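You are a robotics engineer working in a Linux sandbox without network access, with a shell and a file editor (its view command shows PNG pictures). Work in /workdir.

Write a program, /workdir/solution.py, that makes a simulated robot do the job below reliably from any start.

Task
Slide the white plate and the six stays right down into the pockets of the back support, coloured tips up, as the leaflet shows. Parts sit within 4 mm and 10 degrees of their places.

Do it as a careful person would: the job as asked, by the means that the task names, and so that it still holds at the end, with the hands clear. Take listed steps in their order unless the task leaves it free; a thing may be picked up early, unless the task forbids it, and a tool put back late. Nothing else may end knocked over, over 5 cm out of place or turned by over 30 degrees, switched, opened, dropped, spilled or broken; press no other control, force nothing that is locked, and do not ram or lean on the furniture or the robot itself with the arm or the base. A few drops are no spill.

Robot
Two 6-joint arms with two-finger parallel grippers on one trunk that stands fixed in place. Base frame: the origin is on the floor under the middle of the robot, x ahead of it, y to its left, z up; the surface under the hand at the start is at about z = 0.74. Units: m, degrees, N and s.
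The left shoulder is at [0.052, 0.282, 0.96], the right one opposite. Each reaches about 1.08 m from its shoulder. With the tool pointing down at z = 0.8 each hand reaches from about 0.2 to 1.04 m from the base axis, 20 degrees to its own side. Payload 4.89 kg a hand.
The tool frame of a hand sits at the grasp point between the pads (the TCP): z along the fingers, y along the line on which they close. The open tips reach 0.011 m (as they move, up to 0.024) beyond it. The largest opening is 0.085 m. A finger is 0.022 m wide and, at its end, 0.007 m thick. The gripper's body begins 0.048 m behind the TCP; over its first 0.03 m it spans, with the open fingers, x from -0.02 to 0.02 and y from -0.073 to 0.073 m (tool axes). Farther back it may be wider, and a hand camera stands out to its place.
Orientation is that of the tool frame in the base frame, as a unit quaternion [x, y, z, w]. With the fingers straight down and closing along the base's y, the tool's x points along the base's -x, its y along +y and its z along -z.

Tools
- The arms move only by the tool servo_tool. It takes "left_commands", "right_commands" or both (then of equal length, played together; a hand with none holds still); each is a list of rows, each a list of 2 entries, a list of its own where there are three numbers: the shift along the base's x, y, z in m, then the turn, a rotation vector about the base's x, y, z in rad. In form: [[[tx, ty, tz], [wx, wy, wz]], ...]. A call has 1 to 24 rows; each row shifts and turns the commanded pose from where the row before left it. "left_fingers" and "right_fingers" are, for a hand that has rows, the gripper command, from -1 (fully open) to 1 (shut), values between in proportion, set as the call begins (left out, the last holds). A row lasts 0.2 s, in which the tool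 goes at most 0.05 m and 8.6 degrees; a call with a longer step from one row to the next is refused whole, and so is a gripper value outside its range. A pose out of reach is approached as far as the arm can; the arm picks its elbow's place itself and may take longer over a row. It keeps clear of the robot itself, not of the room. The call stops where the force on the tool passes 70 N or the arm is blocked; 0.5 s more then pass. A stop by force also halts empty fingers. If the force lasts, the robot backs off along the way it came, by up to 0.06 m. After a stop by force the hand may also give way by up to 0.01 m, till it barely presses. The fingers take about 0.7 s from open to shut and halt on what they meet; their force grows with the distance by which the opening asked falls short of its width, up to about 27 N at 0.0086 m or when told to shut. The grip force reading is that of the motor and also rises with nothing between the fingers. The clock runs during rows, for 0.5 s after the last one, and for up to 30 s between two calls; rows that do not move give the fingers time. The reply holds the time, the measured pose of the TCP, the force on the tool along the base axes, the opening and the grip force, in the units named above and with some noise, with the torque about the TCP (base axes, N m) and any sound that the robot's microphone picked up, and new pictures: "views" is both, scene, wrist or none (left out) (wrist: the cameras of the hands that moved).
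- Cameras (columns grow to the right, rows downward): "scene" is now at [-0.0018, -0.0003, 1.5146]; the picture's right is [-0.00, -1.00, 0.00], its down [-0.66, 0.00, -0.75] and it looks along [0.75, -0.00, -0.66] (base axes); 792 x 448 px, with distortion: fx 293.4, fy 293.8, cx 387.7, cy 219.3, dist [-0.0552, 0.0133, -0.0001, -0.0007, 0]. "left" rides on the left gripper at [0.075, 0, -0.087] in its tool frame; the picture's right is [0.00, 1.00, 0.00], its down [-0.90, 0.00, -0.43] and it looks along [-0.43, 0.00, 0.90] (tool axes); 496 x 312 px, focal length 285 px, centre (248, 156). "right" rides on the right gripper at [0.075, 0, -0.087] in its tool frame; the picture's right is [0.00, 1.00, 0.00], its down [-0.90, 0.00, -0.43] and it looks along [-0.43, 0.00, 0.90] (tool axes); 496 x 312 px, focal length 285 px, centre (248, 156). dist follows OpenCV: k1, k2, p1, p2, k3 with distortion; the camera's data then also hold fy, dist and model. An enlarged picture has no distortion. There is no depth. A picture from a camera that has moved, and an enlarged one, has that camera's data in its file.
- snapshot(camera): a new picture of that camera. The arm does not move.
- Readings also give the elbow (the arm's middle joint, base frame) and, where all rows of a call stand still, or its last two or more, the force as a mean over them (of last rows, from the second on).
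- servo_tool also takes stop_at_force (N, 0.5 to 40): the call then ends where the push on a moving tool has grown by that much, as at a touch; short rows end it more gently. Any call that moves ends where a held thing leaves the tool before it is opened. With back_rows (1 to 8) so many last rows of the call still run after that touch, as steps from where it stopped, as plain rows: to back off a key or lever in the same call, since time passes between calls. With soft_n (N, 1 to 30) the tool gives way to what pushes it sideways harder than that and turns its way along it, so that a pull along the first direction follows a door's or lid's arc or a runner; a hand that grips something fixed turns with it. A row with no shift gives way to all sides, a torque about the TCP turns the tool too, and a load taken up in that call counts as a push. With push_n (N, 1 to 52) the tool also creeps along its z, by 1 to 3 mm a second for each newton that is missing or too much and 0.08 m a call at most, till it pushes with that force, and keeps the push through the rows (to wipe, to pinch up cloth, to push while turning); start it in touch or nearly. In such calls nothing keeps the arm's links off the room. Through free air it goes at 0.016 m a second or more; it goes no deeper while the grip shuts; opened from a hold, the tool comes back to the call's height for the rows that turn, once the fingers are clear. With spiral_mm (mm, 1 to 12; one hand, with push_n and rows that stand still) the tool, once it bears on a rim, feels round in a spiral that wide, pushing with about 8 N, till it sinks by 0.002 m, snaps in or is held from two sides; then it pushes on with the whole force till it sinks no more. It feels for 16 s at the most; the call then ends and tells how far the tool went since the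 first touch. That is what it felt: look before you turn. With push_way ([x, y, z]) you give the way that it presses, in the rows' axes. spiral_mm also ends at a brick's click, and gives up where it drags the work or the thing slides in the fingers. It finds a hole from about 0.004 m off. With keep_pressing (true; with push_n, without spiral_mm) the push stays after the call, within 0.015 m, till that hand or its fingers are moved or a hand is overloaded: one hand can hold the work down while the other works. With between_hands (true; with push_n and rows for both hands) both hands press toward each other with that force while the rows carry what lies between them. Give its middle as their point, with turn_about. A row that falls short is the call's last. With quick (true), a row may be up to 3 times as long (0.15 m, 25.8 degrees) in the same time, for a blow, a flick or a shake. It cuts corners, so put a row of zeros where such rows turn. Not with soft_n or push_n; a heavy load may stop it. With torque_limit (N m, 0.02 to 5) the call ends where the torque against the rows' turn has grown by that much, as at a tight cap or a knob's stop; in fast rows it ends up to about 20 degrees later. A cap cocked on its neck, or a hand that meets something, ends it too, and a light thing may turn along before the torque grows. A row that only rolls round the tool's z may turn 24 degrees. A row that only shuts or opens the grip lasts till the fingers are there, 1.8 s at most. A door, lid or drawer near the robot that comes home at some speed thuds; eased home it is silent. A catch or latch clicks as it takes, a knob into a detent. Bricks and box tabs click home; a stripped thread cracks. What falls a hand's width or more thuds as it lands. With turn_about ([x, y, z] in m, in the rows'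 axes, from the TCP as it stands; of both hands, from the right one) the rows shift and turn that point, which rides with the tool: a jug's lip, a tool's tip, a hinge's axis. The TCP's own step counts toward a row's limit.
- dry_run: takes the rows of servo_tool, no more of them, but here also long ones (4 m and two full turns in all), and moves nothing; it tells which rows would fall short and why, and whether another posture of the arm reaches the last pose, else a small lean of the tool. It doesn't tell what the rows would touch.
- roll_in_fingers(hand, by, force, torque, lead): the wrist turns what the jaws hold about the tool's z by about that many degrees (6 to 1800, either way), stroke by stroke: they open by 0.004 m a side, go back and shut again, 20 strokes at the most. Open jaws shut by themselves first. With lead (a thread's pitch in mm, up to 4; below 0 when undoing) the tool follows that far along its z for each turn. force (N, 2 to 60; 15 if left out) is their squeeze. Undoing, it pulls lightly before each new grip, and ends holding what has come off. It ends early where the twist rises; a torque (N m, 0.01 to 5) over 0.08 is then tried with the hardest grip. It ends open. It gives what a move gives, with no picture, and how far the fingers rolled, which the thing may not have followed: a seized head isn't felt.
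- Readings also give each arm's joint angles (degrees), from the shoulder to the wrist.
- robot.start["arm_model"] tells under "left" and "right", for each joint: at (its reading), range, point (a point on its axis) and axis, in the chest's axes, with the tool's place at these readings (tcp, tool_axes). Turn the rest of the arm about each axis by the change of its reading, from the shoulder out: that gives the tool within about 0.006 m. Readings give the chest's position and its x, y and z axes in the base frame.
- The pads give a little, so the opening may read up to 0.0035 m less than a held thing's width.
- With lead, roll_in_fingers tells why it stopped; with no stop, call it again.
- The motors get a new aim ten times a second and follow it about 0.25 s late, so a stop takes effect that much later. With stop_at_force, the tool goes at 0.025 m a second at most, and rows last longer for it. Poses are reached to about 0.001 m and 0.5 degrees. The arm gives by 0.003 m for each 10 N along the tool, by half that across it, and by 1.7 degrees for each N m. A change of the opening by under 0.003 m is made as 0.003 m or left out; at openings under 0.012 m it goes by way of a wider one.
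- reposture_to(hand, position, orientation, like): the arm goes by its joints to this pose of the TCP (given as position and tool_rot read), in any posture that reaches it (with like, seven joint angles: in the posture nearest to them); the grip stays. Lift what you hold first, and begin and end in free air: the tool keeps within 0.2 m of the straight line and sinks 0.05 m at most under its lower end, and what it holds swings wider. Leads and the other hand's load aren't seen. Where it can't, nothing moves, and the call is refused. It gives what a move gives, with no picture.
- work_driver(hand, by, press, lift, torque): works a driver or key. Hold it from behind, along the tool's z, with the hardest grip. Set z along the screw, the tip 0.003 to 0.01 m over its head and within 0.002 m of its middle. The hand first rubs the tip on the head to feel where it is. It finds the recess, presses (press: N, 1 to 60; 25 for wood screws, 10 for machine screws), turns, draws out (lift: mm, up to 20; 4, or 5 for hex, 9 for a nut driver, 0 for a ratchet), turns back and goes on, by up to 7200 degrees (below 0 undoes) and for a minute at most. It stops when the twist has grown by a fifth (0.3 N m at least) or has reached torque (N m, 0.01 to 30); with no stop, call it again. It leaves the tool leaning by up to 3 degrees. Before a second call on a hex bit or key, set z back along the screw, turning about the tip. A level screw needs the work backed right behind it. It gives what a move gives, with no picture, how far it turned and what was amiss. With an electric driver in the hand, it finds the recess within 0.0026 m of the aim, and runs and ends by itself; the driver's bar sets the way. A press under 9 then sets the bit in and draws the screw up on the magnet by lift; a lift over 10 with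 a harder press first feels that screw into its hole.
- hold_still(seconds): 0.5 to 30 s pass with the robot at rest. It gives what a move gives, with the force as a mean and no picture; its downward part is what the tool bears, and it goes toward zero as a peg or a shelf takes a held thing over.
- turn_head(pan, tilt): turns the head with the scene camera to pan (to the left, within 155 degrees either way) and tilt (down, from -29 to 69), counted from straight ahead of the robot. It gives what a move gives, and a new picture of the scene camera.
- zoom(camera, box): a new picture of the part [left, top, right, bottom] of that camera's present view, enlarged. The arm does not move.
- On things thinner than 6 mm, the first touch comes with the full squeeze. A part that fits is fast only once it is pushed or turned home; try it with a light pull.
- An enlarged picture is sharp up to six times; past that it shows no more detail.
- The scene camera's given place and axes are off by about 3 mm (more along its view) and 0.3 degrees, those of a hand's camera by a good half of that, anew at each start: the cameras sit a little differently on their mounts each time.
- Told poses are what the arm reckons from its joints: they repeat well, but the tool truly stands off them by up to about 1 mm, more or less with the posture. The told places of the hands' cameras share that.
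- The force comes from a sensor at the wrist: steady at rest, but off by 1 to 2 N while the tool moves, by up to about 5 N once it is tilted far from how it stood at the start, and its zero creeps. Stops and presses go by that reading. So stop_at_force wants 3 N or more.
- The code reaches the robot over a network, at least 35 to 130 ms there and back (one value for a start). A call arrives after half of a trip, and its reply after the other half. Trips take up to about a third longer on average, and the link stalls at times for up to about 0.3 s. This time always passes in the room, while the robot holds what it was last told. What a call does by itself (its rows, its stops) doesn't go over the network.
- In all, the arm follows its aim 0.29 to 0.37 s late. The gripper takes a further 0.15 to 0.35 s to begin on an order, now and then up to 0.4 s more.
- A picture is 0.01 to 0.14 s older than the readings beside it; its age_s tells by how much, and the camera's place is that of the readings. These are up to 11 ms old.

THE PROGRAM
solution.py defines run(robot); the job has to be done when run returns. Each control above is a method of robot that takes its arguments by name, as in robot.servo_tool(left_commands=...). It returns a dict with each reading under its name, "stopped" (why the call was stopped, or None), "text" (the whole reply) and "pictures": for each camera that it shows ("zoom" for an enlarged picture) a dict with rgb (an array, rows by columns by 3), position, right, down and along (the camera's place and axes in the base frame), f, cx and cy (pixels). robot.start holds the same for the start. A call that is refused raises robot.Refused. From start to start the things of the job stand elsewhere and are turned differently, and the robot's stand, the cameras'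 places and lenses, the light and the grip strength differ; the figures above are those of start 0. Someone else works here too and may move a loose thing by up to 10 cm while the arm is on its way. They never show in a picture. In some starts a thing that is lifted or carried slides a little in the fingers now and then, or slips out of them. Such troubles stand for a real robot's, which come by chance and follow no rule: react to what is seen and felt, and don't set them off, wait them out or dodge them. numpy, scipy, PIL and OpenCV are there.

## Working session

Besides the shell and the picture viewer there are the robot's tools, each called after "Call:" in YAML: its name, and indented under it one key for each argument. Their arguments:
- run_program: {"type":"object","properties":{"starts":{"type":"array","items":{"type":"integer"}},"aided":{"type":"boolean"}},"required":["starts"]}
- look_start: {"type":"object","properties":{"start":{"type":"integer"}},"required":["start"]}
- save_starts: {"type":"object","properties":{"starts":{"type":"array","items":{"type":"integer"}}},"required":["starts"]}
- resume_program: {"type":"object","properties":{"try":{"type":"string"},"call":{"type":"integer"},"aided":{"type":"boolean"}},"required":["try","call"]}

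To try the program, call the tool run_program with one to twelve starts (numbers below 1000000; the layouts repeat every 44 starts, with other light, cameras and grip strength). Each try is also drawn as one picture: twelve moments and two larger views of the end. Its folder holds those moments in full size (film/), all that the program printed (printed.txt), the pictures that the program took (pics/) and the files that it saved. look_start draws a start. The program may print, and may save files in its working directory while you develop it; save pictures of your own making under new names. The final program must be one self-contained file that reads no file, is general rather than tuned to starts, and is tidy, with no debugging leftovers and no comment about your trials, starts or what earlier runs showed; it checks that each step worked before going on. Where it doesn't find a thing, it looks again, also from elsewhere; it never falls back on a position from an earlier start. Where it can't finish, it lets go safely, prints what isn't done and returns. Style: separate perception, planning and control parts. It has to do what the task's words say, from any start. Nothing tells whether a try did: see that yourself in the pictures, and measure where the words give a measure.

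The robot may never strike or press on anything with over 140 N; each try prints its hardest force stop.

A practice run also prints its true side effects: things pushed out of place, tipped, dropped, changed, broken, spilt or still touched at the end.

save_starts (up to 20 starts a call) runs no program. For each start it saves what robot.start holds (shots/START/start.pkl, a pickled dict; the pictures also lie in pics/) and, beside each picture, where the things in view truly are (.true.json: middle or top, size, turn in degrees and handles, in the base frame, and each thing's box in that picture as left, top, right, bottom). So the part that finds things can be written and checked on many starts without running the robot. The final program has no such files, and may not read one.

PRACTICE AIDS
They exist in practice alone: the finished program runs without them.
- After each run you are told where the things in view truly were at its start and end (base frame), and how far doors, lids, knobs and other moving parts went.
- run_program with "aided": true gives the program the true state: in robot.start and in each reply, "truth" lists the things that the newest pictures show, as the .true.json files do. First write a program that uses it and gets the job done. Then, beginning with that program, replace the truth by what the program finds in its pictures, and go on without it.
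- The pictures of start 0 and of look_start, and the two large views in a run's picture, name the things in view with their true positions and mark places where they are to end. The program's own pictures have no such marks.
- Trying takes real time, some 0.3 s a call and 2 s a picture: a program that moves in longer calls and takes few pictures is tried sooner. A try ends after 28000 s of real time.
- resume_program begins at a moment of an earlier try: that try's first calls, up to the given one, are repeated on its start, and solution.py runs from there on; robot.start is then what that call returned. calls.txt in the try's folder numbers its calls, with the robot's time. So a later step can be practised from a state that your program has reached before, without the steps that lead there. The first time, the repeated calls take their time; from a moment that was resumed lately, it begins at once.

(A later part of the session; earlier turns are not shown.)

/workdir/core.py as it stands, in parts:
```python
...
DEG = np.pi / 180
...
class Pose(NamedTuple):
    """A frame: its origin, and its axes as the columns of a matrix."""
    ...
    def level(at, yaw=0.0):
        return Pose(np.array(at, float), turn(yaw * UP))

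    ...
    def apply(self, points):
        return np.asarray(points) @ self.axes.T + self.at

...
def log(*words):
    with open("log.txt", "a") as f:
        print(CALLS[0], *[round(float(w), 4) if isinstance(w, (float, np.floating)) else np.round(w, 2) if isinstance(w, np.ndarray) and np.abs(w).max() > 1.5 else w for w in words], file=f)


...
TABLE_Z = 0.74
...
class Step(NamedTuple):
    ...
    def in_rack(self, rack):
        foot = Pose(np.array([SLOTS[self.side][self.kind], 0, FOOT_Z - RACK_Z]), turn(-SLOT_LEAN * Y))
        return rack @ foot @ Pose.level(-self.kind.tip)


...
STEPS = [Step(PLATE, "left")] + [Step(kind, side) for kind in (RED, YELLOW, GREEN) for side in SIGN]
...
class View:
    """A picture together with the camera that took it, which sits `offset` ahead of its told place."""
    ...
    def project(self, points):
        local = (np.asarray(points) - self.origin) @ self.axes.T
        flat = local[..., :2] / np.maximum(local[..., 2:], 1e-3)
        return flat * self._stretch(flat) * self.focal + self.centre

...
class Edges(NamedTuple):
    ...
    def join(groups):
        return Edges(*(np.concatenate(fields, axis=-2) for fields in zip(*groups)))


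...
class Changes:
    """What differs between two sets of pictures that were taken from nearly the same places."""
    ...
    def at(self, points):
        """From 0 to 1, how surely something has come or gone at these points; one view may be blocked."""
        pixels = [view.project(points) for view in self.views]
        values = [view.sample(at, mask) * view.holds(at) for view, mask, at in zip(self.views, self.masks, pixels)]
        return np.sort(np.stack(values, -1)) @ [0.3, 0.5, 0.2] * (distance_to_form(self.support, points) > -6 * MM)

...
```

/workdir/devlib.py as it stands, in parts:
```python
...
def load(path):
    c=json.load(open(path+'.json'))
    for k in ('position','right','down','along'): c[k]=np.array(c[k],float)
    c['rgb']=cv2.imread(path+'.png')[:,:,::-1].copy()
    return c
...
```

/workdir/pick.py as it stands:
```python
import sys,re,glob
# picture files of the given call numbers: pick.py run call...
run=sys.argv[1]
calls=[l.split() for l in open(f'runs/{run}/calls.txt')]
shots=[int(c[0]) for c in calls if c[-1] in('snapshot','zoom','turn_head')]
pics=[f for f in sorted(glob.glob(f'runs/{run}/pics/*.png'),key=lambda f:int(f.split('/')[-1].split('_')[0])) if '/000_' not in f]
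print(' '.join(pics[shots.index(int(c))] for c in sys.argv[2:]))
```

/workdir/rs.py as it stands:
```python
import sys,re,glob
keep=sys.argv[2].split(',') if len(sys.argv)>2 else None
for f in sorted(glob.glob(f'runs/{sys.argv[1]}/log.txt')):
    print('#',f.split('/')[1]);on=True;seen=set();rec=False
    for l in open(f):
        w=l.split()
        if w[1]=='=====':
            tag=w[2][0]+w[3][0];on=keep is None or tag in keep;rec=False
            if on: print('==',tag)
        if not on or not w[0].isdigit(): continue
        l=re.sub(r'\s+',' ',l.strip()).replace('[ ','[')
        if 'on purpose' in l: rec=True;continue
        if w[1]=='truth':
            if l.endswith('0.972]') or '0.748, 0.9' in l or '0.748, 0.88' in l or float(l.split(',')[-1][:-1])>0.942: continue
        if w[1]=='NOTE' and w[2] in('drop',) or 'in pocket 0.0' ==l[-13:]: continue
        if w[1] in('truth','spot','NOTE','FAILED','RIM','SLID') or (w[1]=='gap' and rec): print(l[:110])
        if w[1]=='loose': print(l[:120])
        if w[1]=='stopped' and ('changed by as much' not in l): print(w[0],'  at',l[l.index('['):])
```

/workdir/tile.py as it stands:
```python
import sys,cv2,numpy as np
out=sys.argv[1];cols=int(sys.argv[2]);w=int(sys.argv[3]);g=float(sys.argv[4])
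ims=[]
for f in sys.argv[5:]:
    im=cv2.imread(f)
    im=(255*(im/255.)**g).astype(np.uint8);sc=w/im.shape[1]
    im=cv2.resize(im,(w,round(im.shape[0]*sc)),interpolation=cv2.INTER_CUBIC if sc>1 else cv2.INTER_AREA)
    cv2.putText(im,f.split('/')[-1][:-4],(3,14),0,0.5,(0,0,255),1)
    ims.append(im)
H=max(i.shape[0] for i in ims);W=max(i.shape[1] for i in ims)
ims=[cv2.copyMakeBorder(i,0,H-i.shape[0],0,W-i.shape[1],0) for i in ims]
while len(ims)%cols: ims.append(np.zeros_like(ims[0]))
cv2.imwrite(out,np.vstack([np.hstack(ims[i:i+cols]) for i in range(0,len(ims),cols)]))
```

```bash
cd /workdir && python rs.py 029_start17 lg && python rs.py 029_start7 lr,rr && python rs.py 029_start11 wp,lr
```

```text
# 029_start17
== lg
590   at [0.676 0.279 1.036] [0.3 -0.4 0.5] 0.0
590 FAILED the left arm stopped: stopped in row 4 (left hand): the held thing left the tool; the commanded pos
608 spot 0.1661 [0.725 0.272 0.842] [0.544 -0.124 -0.83 ] 8
617 loose [0.341 0.396 0.468] [0.695 0.279 0.885] [-0.005 -0.01 1. ] [-0.093 0.996 0.01 ] [1 1 1]
617 spot 0.1669 [1.085 -0.342 0.778] [0.609 -0.607 -0.51 ] 3330
627 loose [0.224 0.251 0.342] [1.032 -0.31 0.817] [0.427 0.591 -0.685] [-0.279 0.806 0.522] [0 0 0]
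627 spot 0.1595 [0.844 0.608 0.798] [-0.443 -0.338 0.831] 3363
629   at [0.794 0.674 1.081] [0. -0.8 0.6] 0.0853
629 FAILED the left arm stopped: stopped in row 15 (left hand): the arm was blocked; the commanded pose is now
644 spot 0.1784 [0.774 -0.099 0.795] [-0.588 0.044 0.807] 17
653 loose [0.288 0.289 0.266] [0.8 -0.116 0.76 ] [0.661 -0.036 -0.75 ] [-0.693 -0.412 -0.591] [0 0 0]
653 spot 0.161 [0.725 0.272 0.842] [0.539 -0.105 -0.836] 10
662 loose [0.346 0.403 0.467] [0.695 0.28 0.886] [-0.037 -0.003 0.999] [-0.033 -0.999 -0.004] [1 1 1]
662 spot 0.1594 [0.993 -0.053 0.785] [0.716 0.354 -0.601] 34
671 loose [0.141 0.147 0.26 ] [0.937 -0.111 0.846] [-0.365 0.756 0.543] [0.735 0.592 -0.33 ] [0 0 0]
671 spot 0.132 [0.828 -0.125 0.824] [-0.583 -0.319 0.748] 27
680 loose [0.275 0.341 0.353] [0.883 -0.122 0.783] [-0.142 0.97 0.197] [0.63 0.242 -0.738] [0 0 0]
717 spot 0.1864 [1.099 -0.306 0.782] [0.665 -0.482 -0.57 ] 859
726 loose [0.254 0.226 0.269] [1.121 -0.314 0.769] [0.557 0.012 -0.83 ] [-0.09 -0.993 -0.075] [0 0 0]
726 spot 0.1819 [1.085 -0.352 0.775] [0.609 -0.612 -0.504] 453
735 loose [0.247 0.226 0.282] [1.093 -0.367 0.746] [0.347 0.896 -0.277] [0.498 -0.427 -0.755] [0 0 0]
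735 spot 0.1808 [1.086 -0.258 0.78 ] [-0.645 0.555 0.525] 298
744 loose [0.23 0.212 0.342] [1.067 -0.226 0.815] [0.567 -0.144 -0.811] [0.699 -0.437 0.566] [0 0 0]
744 spot 0.1674 [1.019 -0.173 0.783] [0.638 -0.525 -0.563] 130
753 loose [0.279 0.196 0.274] [1.054 -0.206 0.767] [0.47 -0.598 -0.649] [-0.366 -0.801 0.473] [0 0 0]
771 gap 17.9 [0.6 -0.6 1.2]
# 029_start7
== lr
128   at [0.633 0.188 1.167] [-0.2 0.6 -0.3] 0.0
128 FAILED the left arm stopped: stopped in row 8 (left hand): the held thing left the tool; the commanded pos
141 truth [0.663, 0.23, 0.829] -106.0 20 [0.739, 0.919]
144 spot 0.5532 [0.677 0.225 0.832] [0.098 -0.127 0.987] 463
153 loose [0.436 0.355 0.659] [0.694 0.22 0.917] [0.33 -0.122 0.936] [-0.258 -0.965 -0.035] [1 1 1]
153 NOTE take [0.694 0.22 0.917] [-18.28 0. -0.63] 0.03 2.0 False
162 FAILED the fingers did not get there
177 truth [0.663, 0.23, 0.829] -106.0 20 [0.739, 0.919]
180 spot 0.552 [0.676 0.225 0.832] [-0.108 0.125 -0.986] 408
189 loose [0.366 0.66 0.66 ] [0.693 0.22 0.918] [0.328 -0.121 0.937] [-0.247 -0.968 -0.039] [1 1 1]
189 NOTE take [0.693 0.22 0.918] [-18.28 0. -0.63] 0.03 2.0 False
198 FAILED the fingers did not get there
213 truth [0.663, 0.23, 0.829] -106.0 20 [0.739, 0.919]
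216 spot 0.5529 [0.676 0.224 0.832] [0.1 -0.129 0.987] 606
225 loose [0.516 0.399 0.659] [0.693 0.22 0.918] [0.326 -0.122 0.937] [0.229 0.972 0.047] [1 1 1]
225 NOTE take [0.693 0.22 0.918] [-18.28 0. -0.63] 0.03 2.0 False
253 truth [0.668, 0.229, 0.83] -111.0 17 [0.739, 0.921]
256 spot 0.5586 [0.679 0.226 0.832] [0.106 -0.075 0.992] 497
265 loose [0.479 0.422 0.672] [0.694 0.221 0.92 ] [0.286 -0.1 0.953] [0.295 0.955 0.012] [1 1 1]
265 NOTE take [0.694 0.221 0.92 ] [-16.78 0. -0.63] 0.03 2.0 False
277 gap 18.0 [-0.1 0.1 0.5]
280   at [0.616 0.244 1.172] [0.5 0. -0.5] 0.0
280 FAILED the left arm stopped: stopped in row 5 (left hand): the held thing left the tool; the commanded pos
293 truth [0.494, 0.234, 0.743] -168.0 89 [0.738, 0.748]
296 spot 0.6718 [0.49 0.229 0.747] [0.2 -0.98 0.001] 146
305 loose [0.501 0.736 0.736] [0.473 0.327 0.744] [-0.216 0.976 0. ] [-0.925 -0.205 0.319] [1 1 1]
305 NOTE relay left [-19.82 6.67 -10. ] [-0. 0. -1.] 0.018 0.038 0.03
309 gap 18.0 [0. -0.2 0.2]
324 loose [0.768 0.525 0.768] [0.438 0.14 0.745] [0.174 0.985 0.002] [-0.924 0.163 0.347] [1 1 1]
324 NOTE take [0.438 0.14 0.774] [-2.76 -0. -0.39] 0.044 2.0 True
329 gap 16.0 [0.2 0.2 3.1]
341 gap 18.0 [3. -2.1 -2.3]
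== rr
405 truth [0.534, -0.121, 0.743] -79.0 89 [0.738, 0.748]
408 spot 0.9271 [0.529 -0.121 0.747] [0.981 0.192 -0. ] 364
417 loose [0.477 0.7 0.7 ] [0.437 -0.139 0.746] [-0.981 -0.194 0.003] [-0.168 0.858 0.485] [1 1 1]
417 NOTE relay right [16.54 9.17 -10. ] [-0.003 -0.001 -1. ] 0.018 0.038 0.03
421 gap 18.0 [1. 0.2 1.4]
436 loose [0.67 0.454 0.669] [0.476 -0.138 0.746] [0.328 -0.945 0.006] [0.909 0.314 -0.273] [1 1 1]
436 NOTE take [0.476 -0.138 0.774] [-2.76 -0. -0.39] 0.044 2.0 True
441 gap 16.0 [-0.4 0.1 0.9]
453 gap 18.0 [4.2 2. 2.8]
461   at [0.536 -0.113 1.177] [-0.9 -0.6 -0.6] 0.0
461 FAILED the right arm stopped: stopped in row 6 (right hand): the held thing left the tool; the commanded p
474 truth [0.447, -0.046, 0.743] 39.0 89 [0.738, 0.748]
477 spot 0.9107 [0.441 -0.045 0.747] [0.635 -0.772 0. ] 958
486 loose [0.498 0.714 0.717] [0.384 0.028 0.746] [-0.627 0.779 0.004] [-0.699 -0.564 0.439] [1 1 1]
486 NOTE relay right [-17.89 8.74 -10. ] [-0.002 0.003 -1. ] 0.018 0.038 0.03
491 gap 18.0 [0.4 -0.2 0.3]
492   at [0.39 0.019 0.795] [0.3 0.3 -0.4] 0.0
492 FAILED it does not come up
507 truth [0.444, -0.047, 0.743] 39.0 89 [0.738, 0.748]
510 spot 0.9158 [0.438 -0.046 0.747] [0.638 -0.77 -0.001] 936
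519 loose [0.495 0.717 0.717] [0.382 0.027 0.746] [-0.621 0.784 0.007] [-0.71 -0.566 0.418] [1 1 1]
519 NOTE relay right [-18.09 8.33 -90. ] [-0.005 0.006 -1. ] 0.018 0.038 0.03
524 gap 16.0 [0.2 -0.5 0.3]
525   at [0.438 -0.044 0.792] [-0.1 -0.4 0. ] 0.0
525 FAILED it does not come up
540 truth [0.442, -0.049, 0.743] 39.0 89 [0.738, 0.748]
543 spot 0.918 [0.437 -0.047 0.747] [-0.63 0.777 0.001] 961
552 loose [0.719 0.488 0.716] [0.379 0.025 0.746] [-0.625 0.781 0.006] [0.711 0.572 -0.409] [1 1 1]
552 NOTE relay right [18.17 -8.15 -60. ] [-0.004 0.005 -1. ] 0.018 0.038 0.03
557 gap 16.0 [0.4 0.3 2.3]
573 loose [0.698 0.486 0.698] [0.477 -0.138 0.745] [0.342 -0.94 -0.002] [-0.859 -0.313 0.404] [1 1 1]
573 NOTE take [0.477 -0.138 0.774] [-2.76 -0. -0.39] 0.044 2.0 True
578 gap 16.0 [-0.5 -0.3 0.2]
590 gap 18.0 [2.4 1.4 3.4]
# 029_start11
== wp
44 truth [0.935, 0.214, 0.772] -100.0 72 [0.737, 0.806]
47 spot 0.7217 [0.913 0.19 0.801] [-0.769 -0.353 0.533] 1021
56 loose [0.286 0.151 0.444] [0.816 0.229 0.824] [-0.913 0.139 0.384] [-0.11 -0.989 0.099] [1 0 1]
56 spot 0.2962 [0.841 0.181 0.81 ] [0.692 0.283 -0.664] 83
65 loose [0.177 0.315 0.349] [0.789 0.193 0.925] [-0.423 -0.235 0.875] [-0.036 -0.961 -0.276] [1 0 1]
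65 spot 0.1945 [0.896 0.227 0.954] [0.771 0.212 -0.6 ] 178
74 loose [0.23 0.253 0.249] [0.816 0.216 1.028] [-0.752 -0.025 0.658] [0.047 0.995 0.092] [1 1 1]
74 spot 0.1925 [0.772 0.33 0.822] [-0.58 -0.108 0.807] 120
83 loose [0.16 0.253 0.282] [0.788 0.305 0.754] [0.127 -0.26 -0.957] [-0.902 0.371 -0.221] [1 1 1]
87 truth [0.935, 0.214, 0.772] -100.0 72 [0.737, 0.806]
94 FAILED it is not where it was seen
108 truth [0.935, 0.214, 0.772] -100.0 72 [0.737, 0.806]
111 spot 0.7374 [0.914 0.191 0.801] [-0.774 -0.351 0.527] 1168
120 loose [0.185 0.152 0.315] [0.83 0.195 0.831] [0.177 -0.189 -0.966] [0.358 -0.902 0.242] [1 1 1]
120 spot 0.3181 [0.845 0.187 0.809] [0.744 0.223 -0.63 ] 88
129 loose [0.294 0.235 0.336] [0.955 0.209 0.761] [0.894 -0.125 -0.43 ] [0.099 0.992 -0.081] [1 1 1]
129 spot 0.1556 [0.832 0.266 0.772] [0.239 -0.962 0.136] 73
138 loose [0.247 0.177 0.478] [0.821 0.232 0.804] [-0.951 0.173 0.256] [0.185 0.982 0.023] [0 0 0]
138 spot 0.1766 [0.905 0.09 0.842] [0.395 -0.201 -0.896] 50
147 loose [0.141 0.099 0.308] [0.876 0.092 0.747] [0.327 -0.186 -0.927] [-0.923 0.15 -0.356] [1 1 1]
151 truth [0.935, 0.214, 0.772] -100.0 72 [0.737, 0.806]
158 FAILED it is not where it was seen
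172 truth [0.935, 0.214, 0.772] -100.0 72 [0.737, 0.806]
175 spot 0.7302 [0.911 0.191 0.801] [0.766 0.372 -0.524] 1087
184 loose [0.248 0.191 0.478] [1.004 0.199 0.748] [0.935 -0.17 -0.31 ] [-0.149 -0.985 0.089] [1 1 1]
184 NOTE relay left [13.36 1.25 -70.35] [0.203 -0.037 -0.978] 0.05 0.07 0.16
188 gap 47.9 [-0.3 0.3 0.6]
191   at [0.458 0.075 0.923] [0.5 -0.1 1.1] 0.008
191 FAILED the left arm stopped: stopped in row 4 (left hand): the held thing left the tool; the commanded pos
206 truth [0.479, 0.081, 0.743] -22.0 89 [0.738, 0.748]
209 spot 0.8163 [0.476 0.079 0.743] [-0.38 -0.925 0.003] 2691
218 loose [0.675 0.566 0.676] [0.437 -0.015 0.747] [-0.382 -0.924 0.012] [-0.92 0.382 0.088] [1 1 1]
218 NOTE relay left [15.63 1.38 -10. ] [-0.005 -0.011 -1. ] 0.05 0.07 0.03
223 gap 50.0 [-0.2 0.2 0.3]
239 loose [0.687 0.622 0.683] [0.478 0.135 0.744] [0.355 0.935 0. ] [-0.933 0.354 0.069] [1 1 1]
239 NOTE take [0.478 0.135 0.774] [-2.76 -0. -0.39] 0.076 2.0 True
244 gap 47.9 [1.8 1. 3.1]
256 gap 50.0 [1.2 1.5 2.8]
264   at [0.623 0.008 1.188] [0.4 -0.4 0.8] 0.0
264 FAILED the left arm stopped: stopped in row 15 (left hand): the held thing left the tool; the commanded po
277 truth [0.506, -0.012, 0.743] 115.0 89 [0.738, 0.748]
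280 spot 0.9575 [0.501 -0.016 0.747] [0.909 0.416 0. ] 2165
289 loose [0.533 0.624 0.613] [0.411 -0.057 0.745] [-0.905 -0.426 0.01 ] [-0.425 0.904 0.053] [1 1 1]
289 NOTE relay left [16.67 0.88 -10. ] [-0.009 -0.004 -1. ] 0.05 0.07 0.03
293 gap 50.0 [-0.1 0.3 0.2]
308 loose [0.667 0.593 0.658] [0.477 0.135 0.744] [0.341 0.94 0.001] [-0.937 0.34 0.082] [1 1 1]
308 NOTE take [0.477 0.135 0.774] [-2.76 -0. -0.39] 0.076 2.0 True
313 gap 47.9 [0.3 -0.4 4. ]
325 gap 50.0 [1. 3.3 1.9]
336 SLID [-0. -1.37 -2.88] [0.061 -0.401 0.577]
== lr
388 truth [0.623, 0.313, 0.771] 89.0 107 [0.74, 0.802]
391 spot 0.6832 [0.519 0.282 0.813] [0.547 0.397 -0.737] 4817
400 loose [0.305 0.215 0.41 ] [0.536 0.311 0.74 ] [-0.214 0.04 -0.976] [0.599 0.795 -0.099] [1 1 1]
400 spot 0.6656 [0.493 0.281 0.816] [-0.545 -0.315 0.777] 3341
409 loose [0.311 0.377 0.408] [0.538 0.311 0.739] [-0.136 0.045 -0.99 ] [0.496 0.868 -0.029] [1 1 1]
409 spot 0.6513 [0.516 0.255 0.862] [0.456 0.162 -0.875] 2882
418 loose [0.364 0.309 0.519] [0.528 0.311 0.752] [-0.99 -0.003 -0.141] [0.044 0.944 -0.327] [1 1 1]
418 NOTE relay left [13.14 -4.59 -10. ] [0.141 0. -0.99 ] 0.018 0.038 0.16
422 gap 17.8 [-0.6 -0.4 1. ]
438 loose [0.769 0.505 0.765] [0.477 0.134 0.745] [0.332 0.943 -0. ] [-0.876 0.308 0.371] [1 1 1]
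438 NOTE take [0.477 0.134 0.774] [-2.76 -0. -0.39] 0.044 2.0 True
443 gap 16.1 [1.3 0.7 2.7]
455 gap 17.8 [1.1 1.1 2. ]
460   at [0.477 0.13 0.918] [-0.6 0.4 -0.4] 0.0
460 FAILED the left arm stopped: stopped in row 18 (left hand): the held thing left the tool; the commanded po
475 truth [0.462, 0.088, 0.743] -19.0 89 [0.738, 0.748]
478 spot 0.9508 [0.461 0.085 0.748] [-0.379 -0.925 0.002] 2259
487 loose [0.511 0.778 0.78 ] [0.49 0.175 0.745] [0.33 0.944 0.001] [0.877 -0.306 -0.371] [1 1 1]
487 NOTE take [0.49 0.175 0.774] [-2.76 -0. -0.39] 0.044 2.0 True
492 gap 16.1 [0.9 0.4 2. ]
504 gap 17.8 [-0.6 1. 1.8]
511   at [0.487 0.166 1.171] [-1.1 -0.5 -1. ] 0.0
511 FAILED the left arm stopped: stopped in row 8 (left hand): the held thing left the tool; the commanded pos
524 truth [0.455, 0.076, 0.743] -21.0 89 [0.738, 0.748]
527 spot 0.7684 [0.451 0.073 0.748] [0.379 0.926 -0.002] 544
536 loose [0.503 0.728 0.727] [0.418 -0.015 0.745] [-0.352 -0.936 0.002] [-0.861 0.324 0.391] [1 1 1]
536 NOTE relay left [18.33 7.79 -10. ] [-0.001 -0.002 -1. ] 0.018 0.038 0.03
541 gap 17.8 [-1.4 -0.3 1.5]
557 loose [0.772 0.516 0.772] [0.477 0.135 0.745] [0.352 0.936 0.001] [0.88 -0.331 -0.342] [1 1 1]
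557 NOTE take [0.477 0.135 0.774] [-2.76 -0. -0.39] 0.044 2.0 True
562 gap 16.1 [1.2 -0.5 6.3]
574 gap 17.8 [0.1 1.3 2.1]
582   at [0.631 0.009 1.163] [-0.7 -0.3 -0.6] 0.0
582 FAILED the left arm stopped: stopped in row 19 (left hand): the held thing left the tool; the commanded po
595 truth [0.532, 0.036, 0.743] 74.0 89 [0.738, 0.748]
598 spot 0.9731 [0.525 0.032 0.749] [0.969 -0.248 -0.017] 2101
607 loose [0.487 0.724 0.721] [0.437 0.059 0.746] [-0.962 0.271 0.006] [0.24 0.862 -0.447] [1 1 1]
607 NOTE relay left [16.92 -8.45 -10. ] [-0.005 0.002 -1. ] 0.018 0.038 0.03
611 gap 17.8 [-1.2 -0.3 1.1]
613   at [0.465 0.101 0.795] [-1.1 0.2 -0.6] 0.0
613 FAILED the left arm stopped: stopped in row 9 (left hand): the held thing left the tool; the commanded pos
628 truth [0.512, 0.019, 0.743] 34.0 89 [0.738, 0.748]
631 spot 0.9816 [0.507 0.017 0.748] [-0.563 0.827 -0.006] 2337
640 loose [0.737 0.488 0.738] [0.455 0.096 0.745] [-0.555 0.832 0. ] [-0.754 -0.503 0.422] [1 1 1]
640 NOTE relay left [-18.06 8.4 -10. ] [-0. 0. -1.] 0.018 0.038 0.03
645 gap 17.8 [-1.2 0.7 0.4]
660 loose [0.77 0.514 0.769] [0.478 0.137 0.745] [0.343 0.939 0. ] [-0.869 0.317 0.38 ] [1 1 1]
660 NOTE take [0.478 0.137 0.774] [-2.76 -0. -0.39] 0.044 2.0 True
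665 gap 16.1 [0.4 0.1 0.3]
677 gap 17.5 [0.4 1.2 3.1]
```

```bash
cd /workdir && sed -n 625,634p runs/029_start17/calls.txt; grep -E "^(62[7-9]|630) " runs/029_start17/log.txt | cut -c1-200; python tile.py v/a.png 2 700 1.0 runs/029_start17/pics/000_scene.png $(python pick.py 029_start17 626) ; for r in runs/02[5-9]*; do python - $r <<'E'
import sys,re
s=None
for l in open(sys.argv[1]+'/log.txt'):
    w=l.split()
    if w[1]=='spot': s=float(w[2])
    if w[1]=='loose' and s is not None:
        n=[float(x) for x in re.findall(r'-?\d+\.?\d*',l)]
        if max(n[1:4])>0.47 and sum(n[-3:])>0 and s<0.5: print(sys.argv[1],w[0],s,max(n[1:4]),n[4:10])
        s=None
E
done
```

```text
625 1003.6 s servo_tool
626 1003.7 s snapshot
627 1003.7 s zoom
628 1009.7 s servo_tool
629 1013.2 s servo_tool
630 1016.8 s servo_tool
631 1019.3 s servo_tool
632 1022.0 s servo_tool
633 1024.9 s servo_tool
634 1030.4 s servo_tool
627 loose [0.224 0.251 0.342] [ 1.032 -0.31   0.817] [ 0.427  0.591 -0.685] [-0.279  0.806  0.522] [0 0 0]
627 spot 0.1595 [0.844 0.608 0.798] [-0.443 -0.338  0.831] 3363
629 stopped stopped in row 15 (left hand): the arm was blocked; the commanded pose is now the measured one [0.794 0.674 1.081] [ 0.  -0.8  0.6] 0.0853
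629 FAILED the left arm stopped: stopped in row 15 (left hand): the arm was blocked; the commanded pose is now the measured one
runs/025_start10 527 0.1867 0.621 [0.844, 0.017, 0.916, 0.491, -0.87, 0.048]
runs/025_start10 568 0.4694 0.631 [0.845, 0.018, 0.915, 0.502, -0.864, 0.04]
runs/025_start10 604 0.1718 0.538 [0.678, -0.291, 0.886, 0.072, -0.023, 0.997]
runs/025_start3 133 0.1562 0.475 [0.658, 0.152, 0.977, -0.058, 0.284, 0.957]
runs/025_start4 67 0.4276 0.629 [0.705, 0.277, 0.788, 0.017, 0.992, 0.127]
runs/025_start5 58 0.4223 0.503 [0.627, 0.153, 0.766, -0.047, -0.999, 0.008]
runs/026_start10 552 0.1584 0.534 [0.675, -0.292, 0.886, 0.035, -0.011, 0.999]
runs/026_start18 89 0.4616 0.597 [1.204, 0.219, 0.746, 0.854, -0.48, -0.2]
runs/026_start7 328 0.4798 0.691 [0.795, 0.307, 0.745, 0.997, 0.074, -0.002]
runs/026_start7 574 0.2288 0.545 [0.586, 0.379, 0.912, 0.055, -0.016, 0.998]
runs/027_start7 202 0.4778 0.671 [0.781, 0.288, 0.745, 0.994, -0.113, 0.003]
runs/027_start7 226 0.4682 0.691 [0.781, 0.289, 0.746, 0.994, -0.111, 0.005]
runs/027_start7 250 0.4778 0.696 [0.781, 0.289, 0.745, 0.994, -0.111, 0.0]
runs/027_start7 274 0.4777 0.682 [0.781, 0.289, 0.745, 0.994, -0.11, -0.001]
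runs/027_start7 298 0.4747 0.689 [0.781, 0.289, 0.744, 0.994, -0.111, 0.002]
runs/028_start7 66 0.3936 0.627 [0.644, 0.542, 0.765, 0.119, -0.993, 0.004]
runs/029_start13 267 0.1433 0.635 [0.729, -0.154, 0.961, -0.369, -0.05, 0.928]
runs/029_start13 596 0.2229 0.658 [0.564, 0.37, 0.745, 0.98, 0.199, -0.01]
runs/029_start7 668 0.4596 0.7 [0.771, 0.292, 0.744, 0.992, -0.124, 0.001]
```

View /workdir/v/a.png

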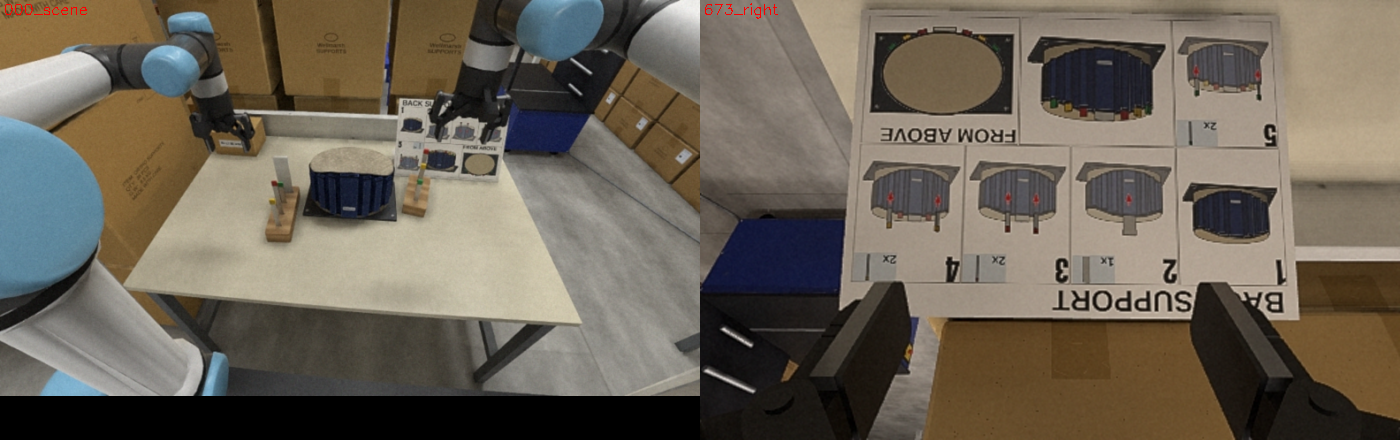

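```bash
cd /workdir && cat > t_tmp.py <<'E'
from core import *
import pickle
ims=[]
for s in (0,3,7,11,14,17):
    st=pickle.load(open(f'shots/{s}/start.pkl','rb'));v=View(st['pictures']['scene'])
    im=np.ascontiguousarray(v.rgb[:,:,::-1]).astype(np.uint8)
    for x in (0.4,1.0,1.1):
        p=v.project(np.array([(x,y,TABLE_Z) for y in np.linspace(-0.7,0.7,30)]));cv2.polylines(im,[p.astype(np.int32)],False,(0,0,255),1)
    for y in (-0.7,-0.6,0.6,0.7):
        p=v.project(np.array([(x,y,TABLE_Z) for x in np.linspace(0.4,1.1,30)]));cv2.polylines(im,[p.astype(np.int32)],False,(0,160,0),1)
    ims.append(im[60:400,60:740])
cv2.imwrite('v/a.png',np.vstack([np.hstack(ims[i:i+2]) for i in (0,2,4)]))
E
python t_tmp.py
```

```text
(no output)
```

View /workdir/v/a.png

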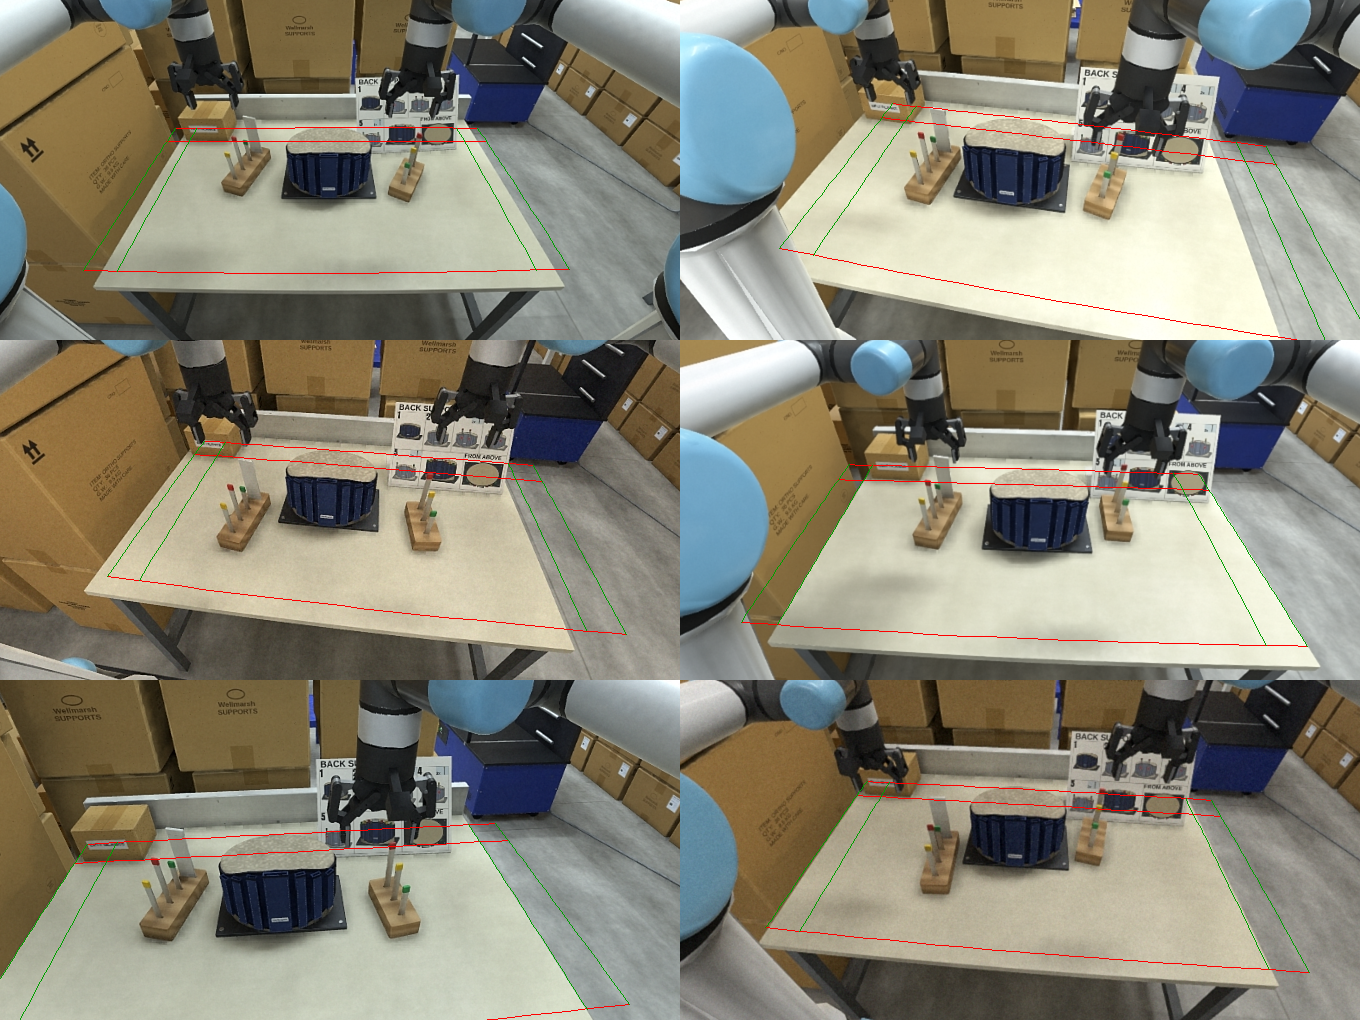

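```bash
cd /workdir && cat > t_slot.py <<'E'
from core import *
import core,glob,re,devlib,sys
core.log=lambda *a:None
def nums(l): return [float(x) for x in re.findall(r'-?\d+\.?\d*(?:e-?\d+)?',l)]
def one(d):
    calls=[l.split() for l in open(d+'/calls.txt')]
    shots=[int(c[0]) for c in calls if c[-1] in('snapshot','zoom','turn_head')]
    pics=[f for f in sorted(glob.glob(d+'/pics/*.png'),key=lambda f:int(f.split('/')[-1].split('_')[0])) if '/000_' not in f]
    P=dict(zip(shots,pics))
    surveys=[c for c in shots if P[c].endswith('scene.png') and P.get(c+1,'').endswith('left.png') and P.get(c+2,'').endswith('right.png')]
    V=lambda c:[View(devlib.load(P[c+i][:-4])) for i in range(3)]
    out=[];before=None;racks={};L=[l for l in open(d+'/log.txt') if l.split()[0].isdigit()]
    for i,l in enumerate(L):
        w=l.split();n=nums(l)
        if w[1]=='calibrated': sup=Pose.level(n[2:5],n[5]*DEG)
        if w[1]=='=====': step=[s for s in STEPS if str(s)==' '.join(w[2:])][0];before=None
        if w[1]=='rack' and 'None' not in l: racks[w[2]]=Pose.level(n[2:5],n[-1]*DEG)
        if w[1]=='upright' and before is None:
            before=max(c for c in surveys if c<n[0]);slot=step.in_rack(racks[step.side]);last=before
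        if w[1]=='spot' and int(w[0])-2 in surveys and int(w[0])-2!=last:
            last=int(w[0])-2
            ch=Changes(V(before),V(last),sup)
            body=slot.apply([(0,0,-z) for z in np.linspace(0.005,step.kind.length-0.045,12)])
            res=[nums(m)[4:10] for m in L[i:i+2] if m.split()[1]=='loose']
            out.append(f'{ch.at(body).mean():.2f} {d[5:]} {last} {step} spot {n[1]:.2f} {res}')
    return out
from multiprocessing import Pool
R=sorted(sum(Pool(8).map(one,sorted(glob.glob('runs/02[5-9]*'))),[]))
print(len(R));print('\n'.join(R[:26]))
E
python t_slot.py
```

```text
131
0.00 029_start17 715 left green stay spot 0.19 [[1.121, -0.314, 0.769, 0.557, 0.012, -0.83]]
0.03 026_start7 641 right yellow stay spot 0.20 [[1.058, 0.277, 0.855, -0.614, -0.399, 0.681]]
0.04 026_start7 832 right green stay spot 0.17 [[1.094, 0.309, 0.819, -0.407, 0.772, 0.487]]
0.09 027_start10 261 left yellow stay spot 0.13 [[0.915, 0.252, 0.809, 0.598, 0.028, -0.801]]
0.15 028_start13 512 right yellow stay spot 0.20 [[0.351, 0.21, 0.751, 0.008, 1.0, 0.02]]
0.16 027_start7 488 right yellow stay spot 0.11 []
0.17 026_start10 530 right green stay spot 0.16 []
0.17 027_start7 368 left yellow stay spot 0.19 [[0.666, 0.381, 0.774, 0.508, 0.01, -0.862]]
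0.18 026_start7 563 left yellow stay spot 0.23 [[0.586, 0.379, 0.912, 0.055, -0.016, 0.998]]
0.18 027_start10 496 right green stay spot 0.17 [[1.129, 0.174, 0.831, -0.607, 0.45, 0.655]]
0.18 027_start7 649 right green stay spot 0.17 [[1.076, 0.333, 0.842, -0.458, -0.672, 0.582]]
0.18 029_start17 606 left green stay spot 0.17 [[0.695, 0.279, 0.885, -0.005, -0.01, 1.0]]
0.21 029_start17 642 left green stay spot 0.18 [[0.8, -0.116, 0.76, 0.661, -0.036, -0.75]]
0.22 029_start13 694 right green stay spot 0.20 [[0.349, 0.144, 0.765, 0.008, -0.994, 0.105]]
0.25 029_start7 254 left red stay spot 0.56 [[0.694, 0.221, 0.92, 0.286, -0.1, 0.953]]
0.27 029_start7 214 left red stay spot 0.55 [[0.693, 0.22, 0.918, 0.326, -0.122, 0.937]]
0.28 029_start7 142 left red stay spot 0.55 [[0.694, 0.22, 0.917, 0.33, -0.122, 0.936]]
0.28 029_start7 178 left red stay spot 0.55 [[0.693, 0.22, 0.918, 0.328, -0.121, 0.937]]
0.29 029_start7 294 left red stay spot 0.67 [[0.473, 0.327, 0.744, -0.216, 0.976, 0.0]]
0.33 026_start7 317 left red stay spot 0.48 [[0.795, 0.307, 0.745, 0.997, 0.074, -0.002]]
0.33 026_start7 376 left red stay spot 0.66 [[0.374, 0.143, 0.753, -0.847, -0.531, 0.025]]
0.33 027_start7 239 left red stay spot 0.48 [[0.781, 0.289, 0.745, 0.994, -0.111, 0.0]]
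0.34 027_start7 191 left red stay spot 0.48 [[0.781, 0.288, 0.745, 0.994, -0.113, 0.003]]
0.35 027_start7 287 left red stay spot 0.47 [[0.781, 0.289, 0.744, 0.994, -0.111, 0.002]]
0.35 028_start7 189 left red stay spot 0.74 [[0.657, 0.155, 0.929, 0.031, -0.01, 0.999]]
0.36 026_start7 409 left red stay spot 0.90 [[0.409, 0.168, 0.751, -0.805, 0.593, 0.02]]
```

```bash
cd /workdir && cat > t_stat.py <<'E'
import glob,re,collections,sys
C=collections.defaultdict(lambda:[0,0,0])
for d in sorted(glob.glob('runs/0*')):
    if int(d[5:8])<14: continue
    try: L=[l for l in open(d+'/log.txt') if l.split() and l.split()[0].isdigit()]
    except: continue
    s=int(d.split('start')[1]);mode='fetch';cur=None;hold=False
    for l in L:
        w=l.split()
        if w[1]=='=====': mode='fetch';cur=None
        if w[1]=='NOTE' and w[2]=='take': mode='handover' if w[-1]=='True' else 'upright';hold=w[-1]=='True'
        if w[1]=='NOTE' and w[2]=='relay': mode='relay'
        if w[1]=='gap' and float(w[2])>5:
            cur=('hold' if hold else mode);hold=False;C[s,cur][0]+=1
        if w[1]=='FAILED':
            mode='fetch';hold=False;cur=None
        if w[1]=='stopped' and 'left the tool' in l and cur: C[s,cur][1]+=1
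        if w[1]=='SLID' and cur: C[s,cur][2]+=1
for s in sorted({k[0] for k in C}):
    print(s,{k[1]:v for k,v in C.items() if k[0]==s})
E
python t_stat.py
```

```text
0 {'fetch': [7, 0, 0], 'relay': [5, 1, 0], 'upright': [7, 0, 1]}
1 {'fetch': [7, 0, 0], 'upright': [7, 0, 1], 'relay': [6, 0, 0]}
3 {'fetch': [12, 0, 0], 'relay': [6, 0, 0], 'upright': [8, 0, 1]}
4 {'fetch': [14, 0, 0], 'relay': [21, 0, 0], 'upright': [8, 0, 1]}
5 {'fetch': [14, 0, 1], 'relay': [12, 2, 0], 'upright': [15, 4, 2]}
7 {'fetch': [33, 1, 4], 'relay': [23, 5, 0], 'upright': [12, 4, 2], 'hold': [15, 2, 0], 'handover': [13, 4, 2]}
10 {'fetch': [22, 1, 3], 'relay': [7, 1, 0], 'upright': [9, 3, 0], 'hold': [1, 0, 0], 'handover': [1, 0, 0]}
11 {'fetch': [14, 1, 4], 'relay': [12, 2, 0], 'hold': [13, 0, 0], 'handover': [13, 4, 2], 'upright': [3, 0, 2]}
13 {'fetch': [23, 1, 1], 'relay': [11, 1, 0], 'hold': [11, 0, 0], 'handover': [11, 2, 7], 'upright': [2, 0, 4]}
17 {'fetch': [23, 1, 6], 'relay': [12, 5, 0], 'hold': [9, 1, 0], 'handover': [8, 0, 4], 'upright': [3, 1, 0]}
18 {'fetch': [6, 0, 0], 'relay': [1, 0, 0], 'upright': [2, 0, 0]}
47 {'fetch': [2, 1, 0], 'relay': [3, 0, 0], 'upright': [1, 1, 0]}
```

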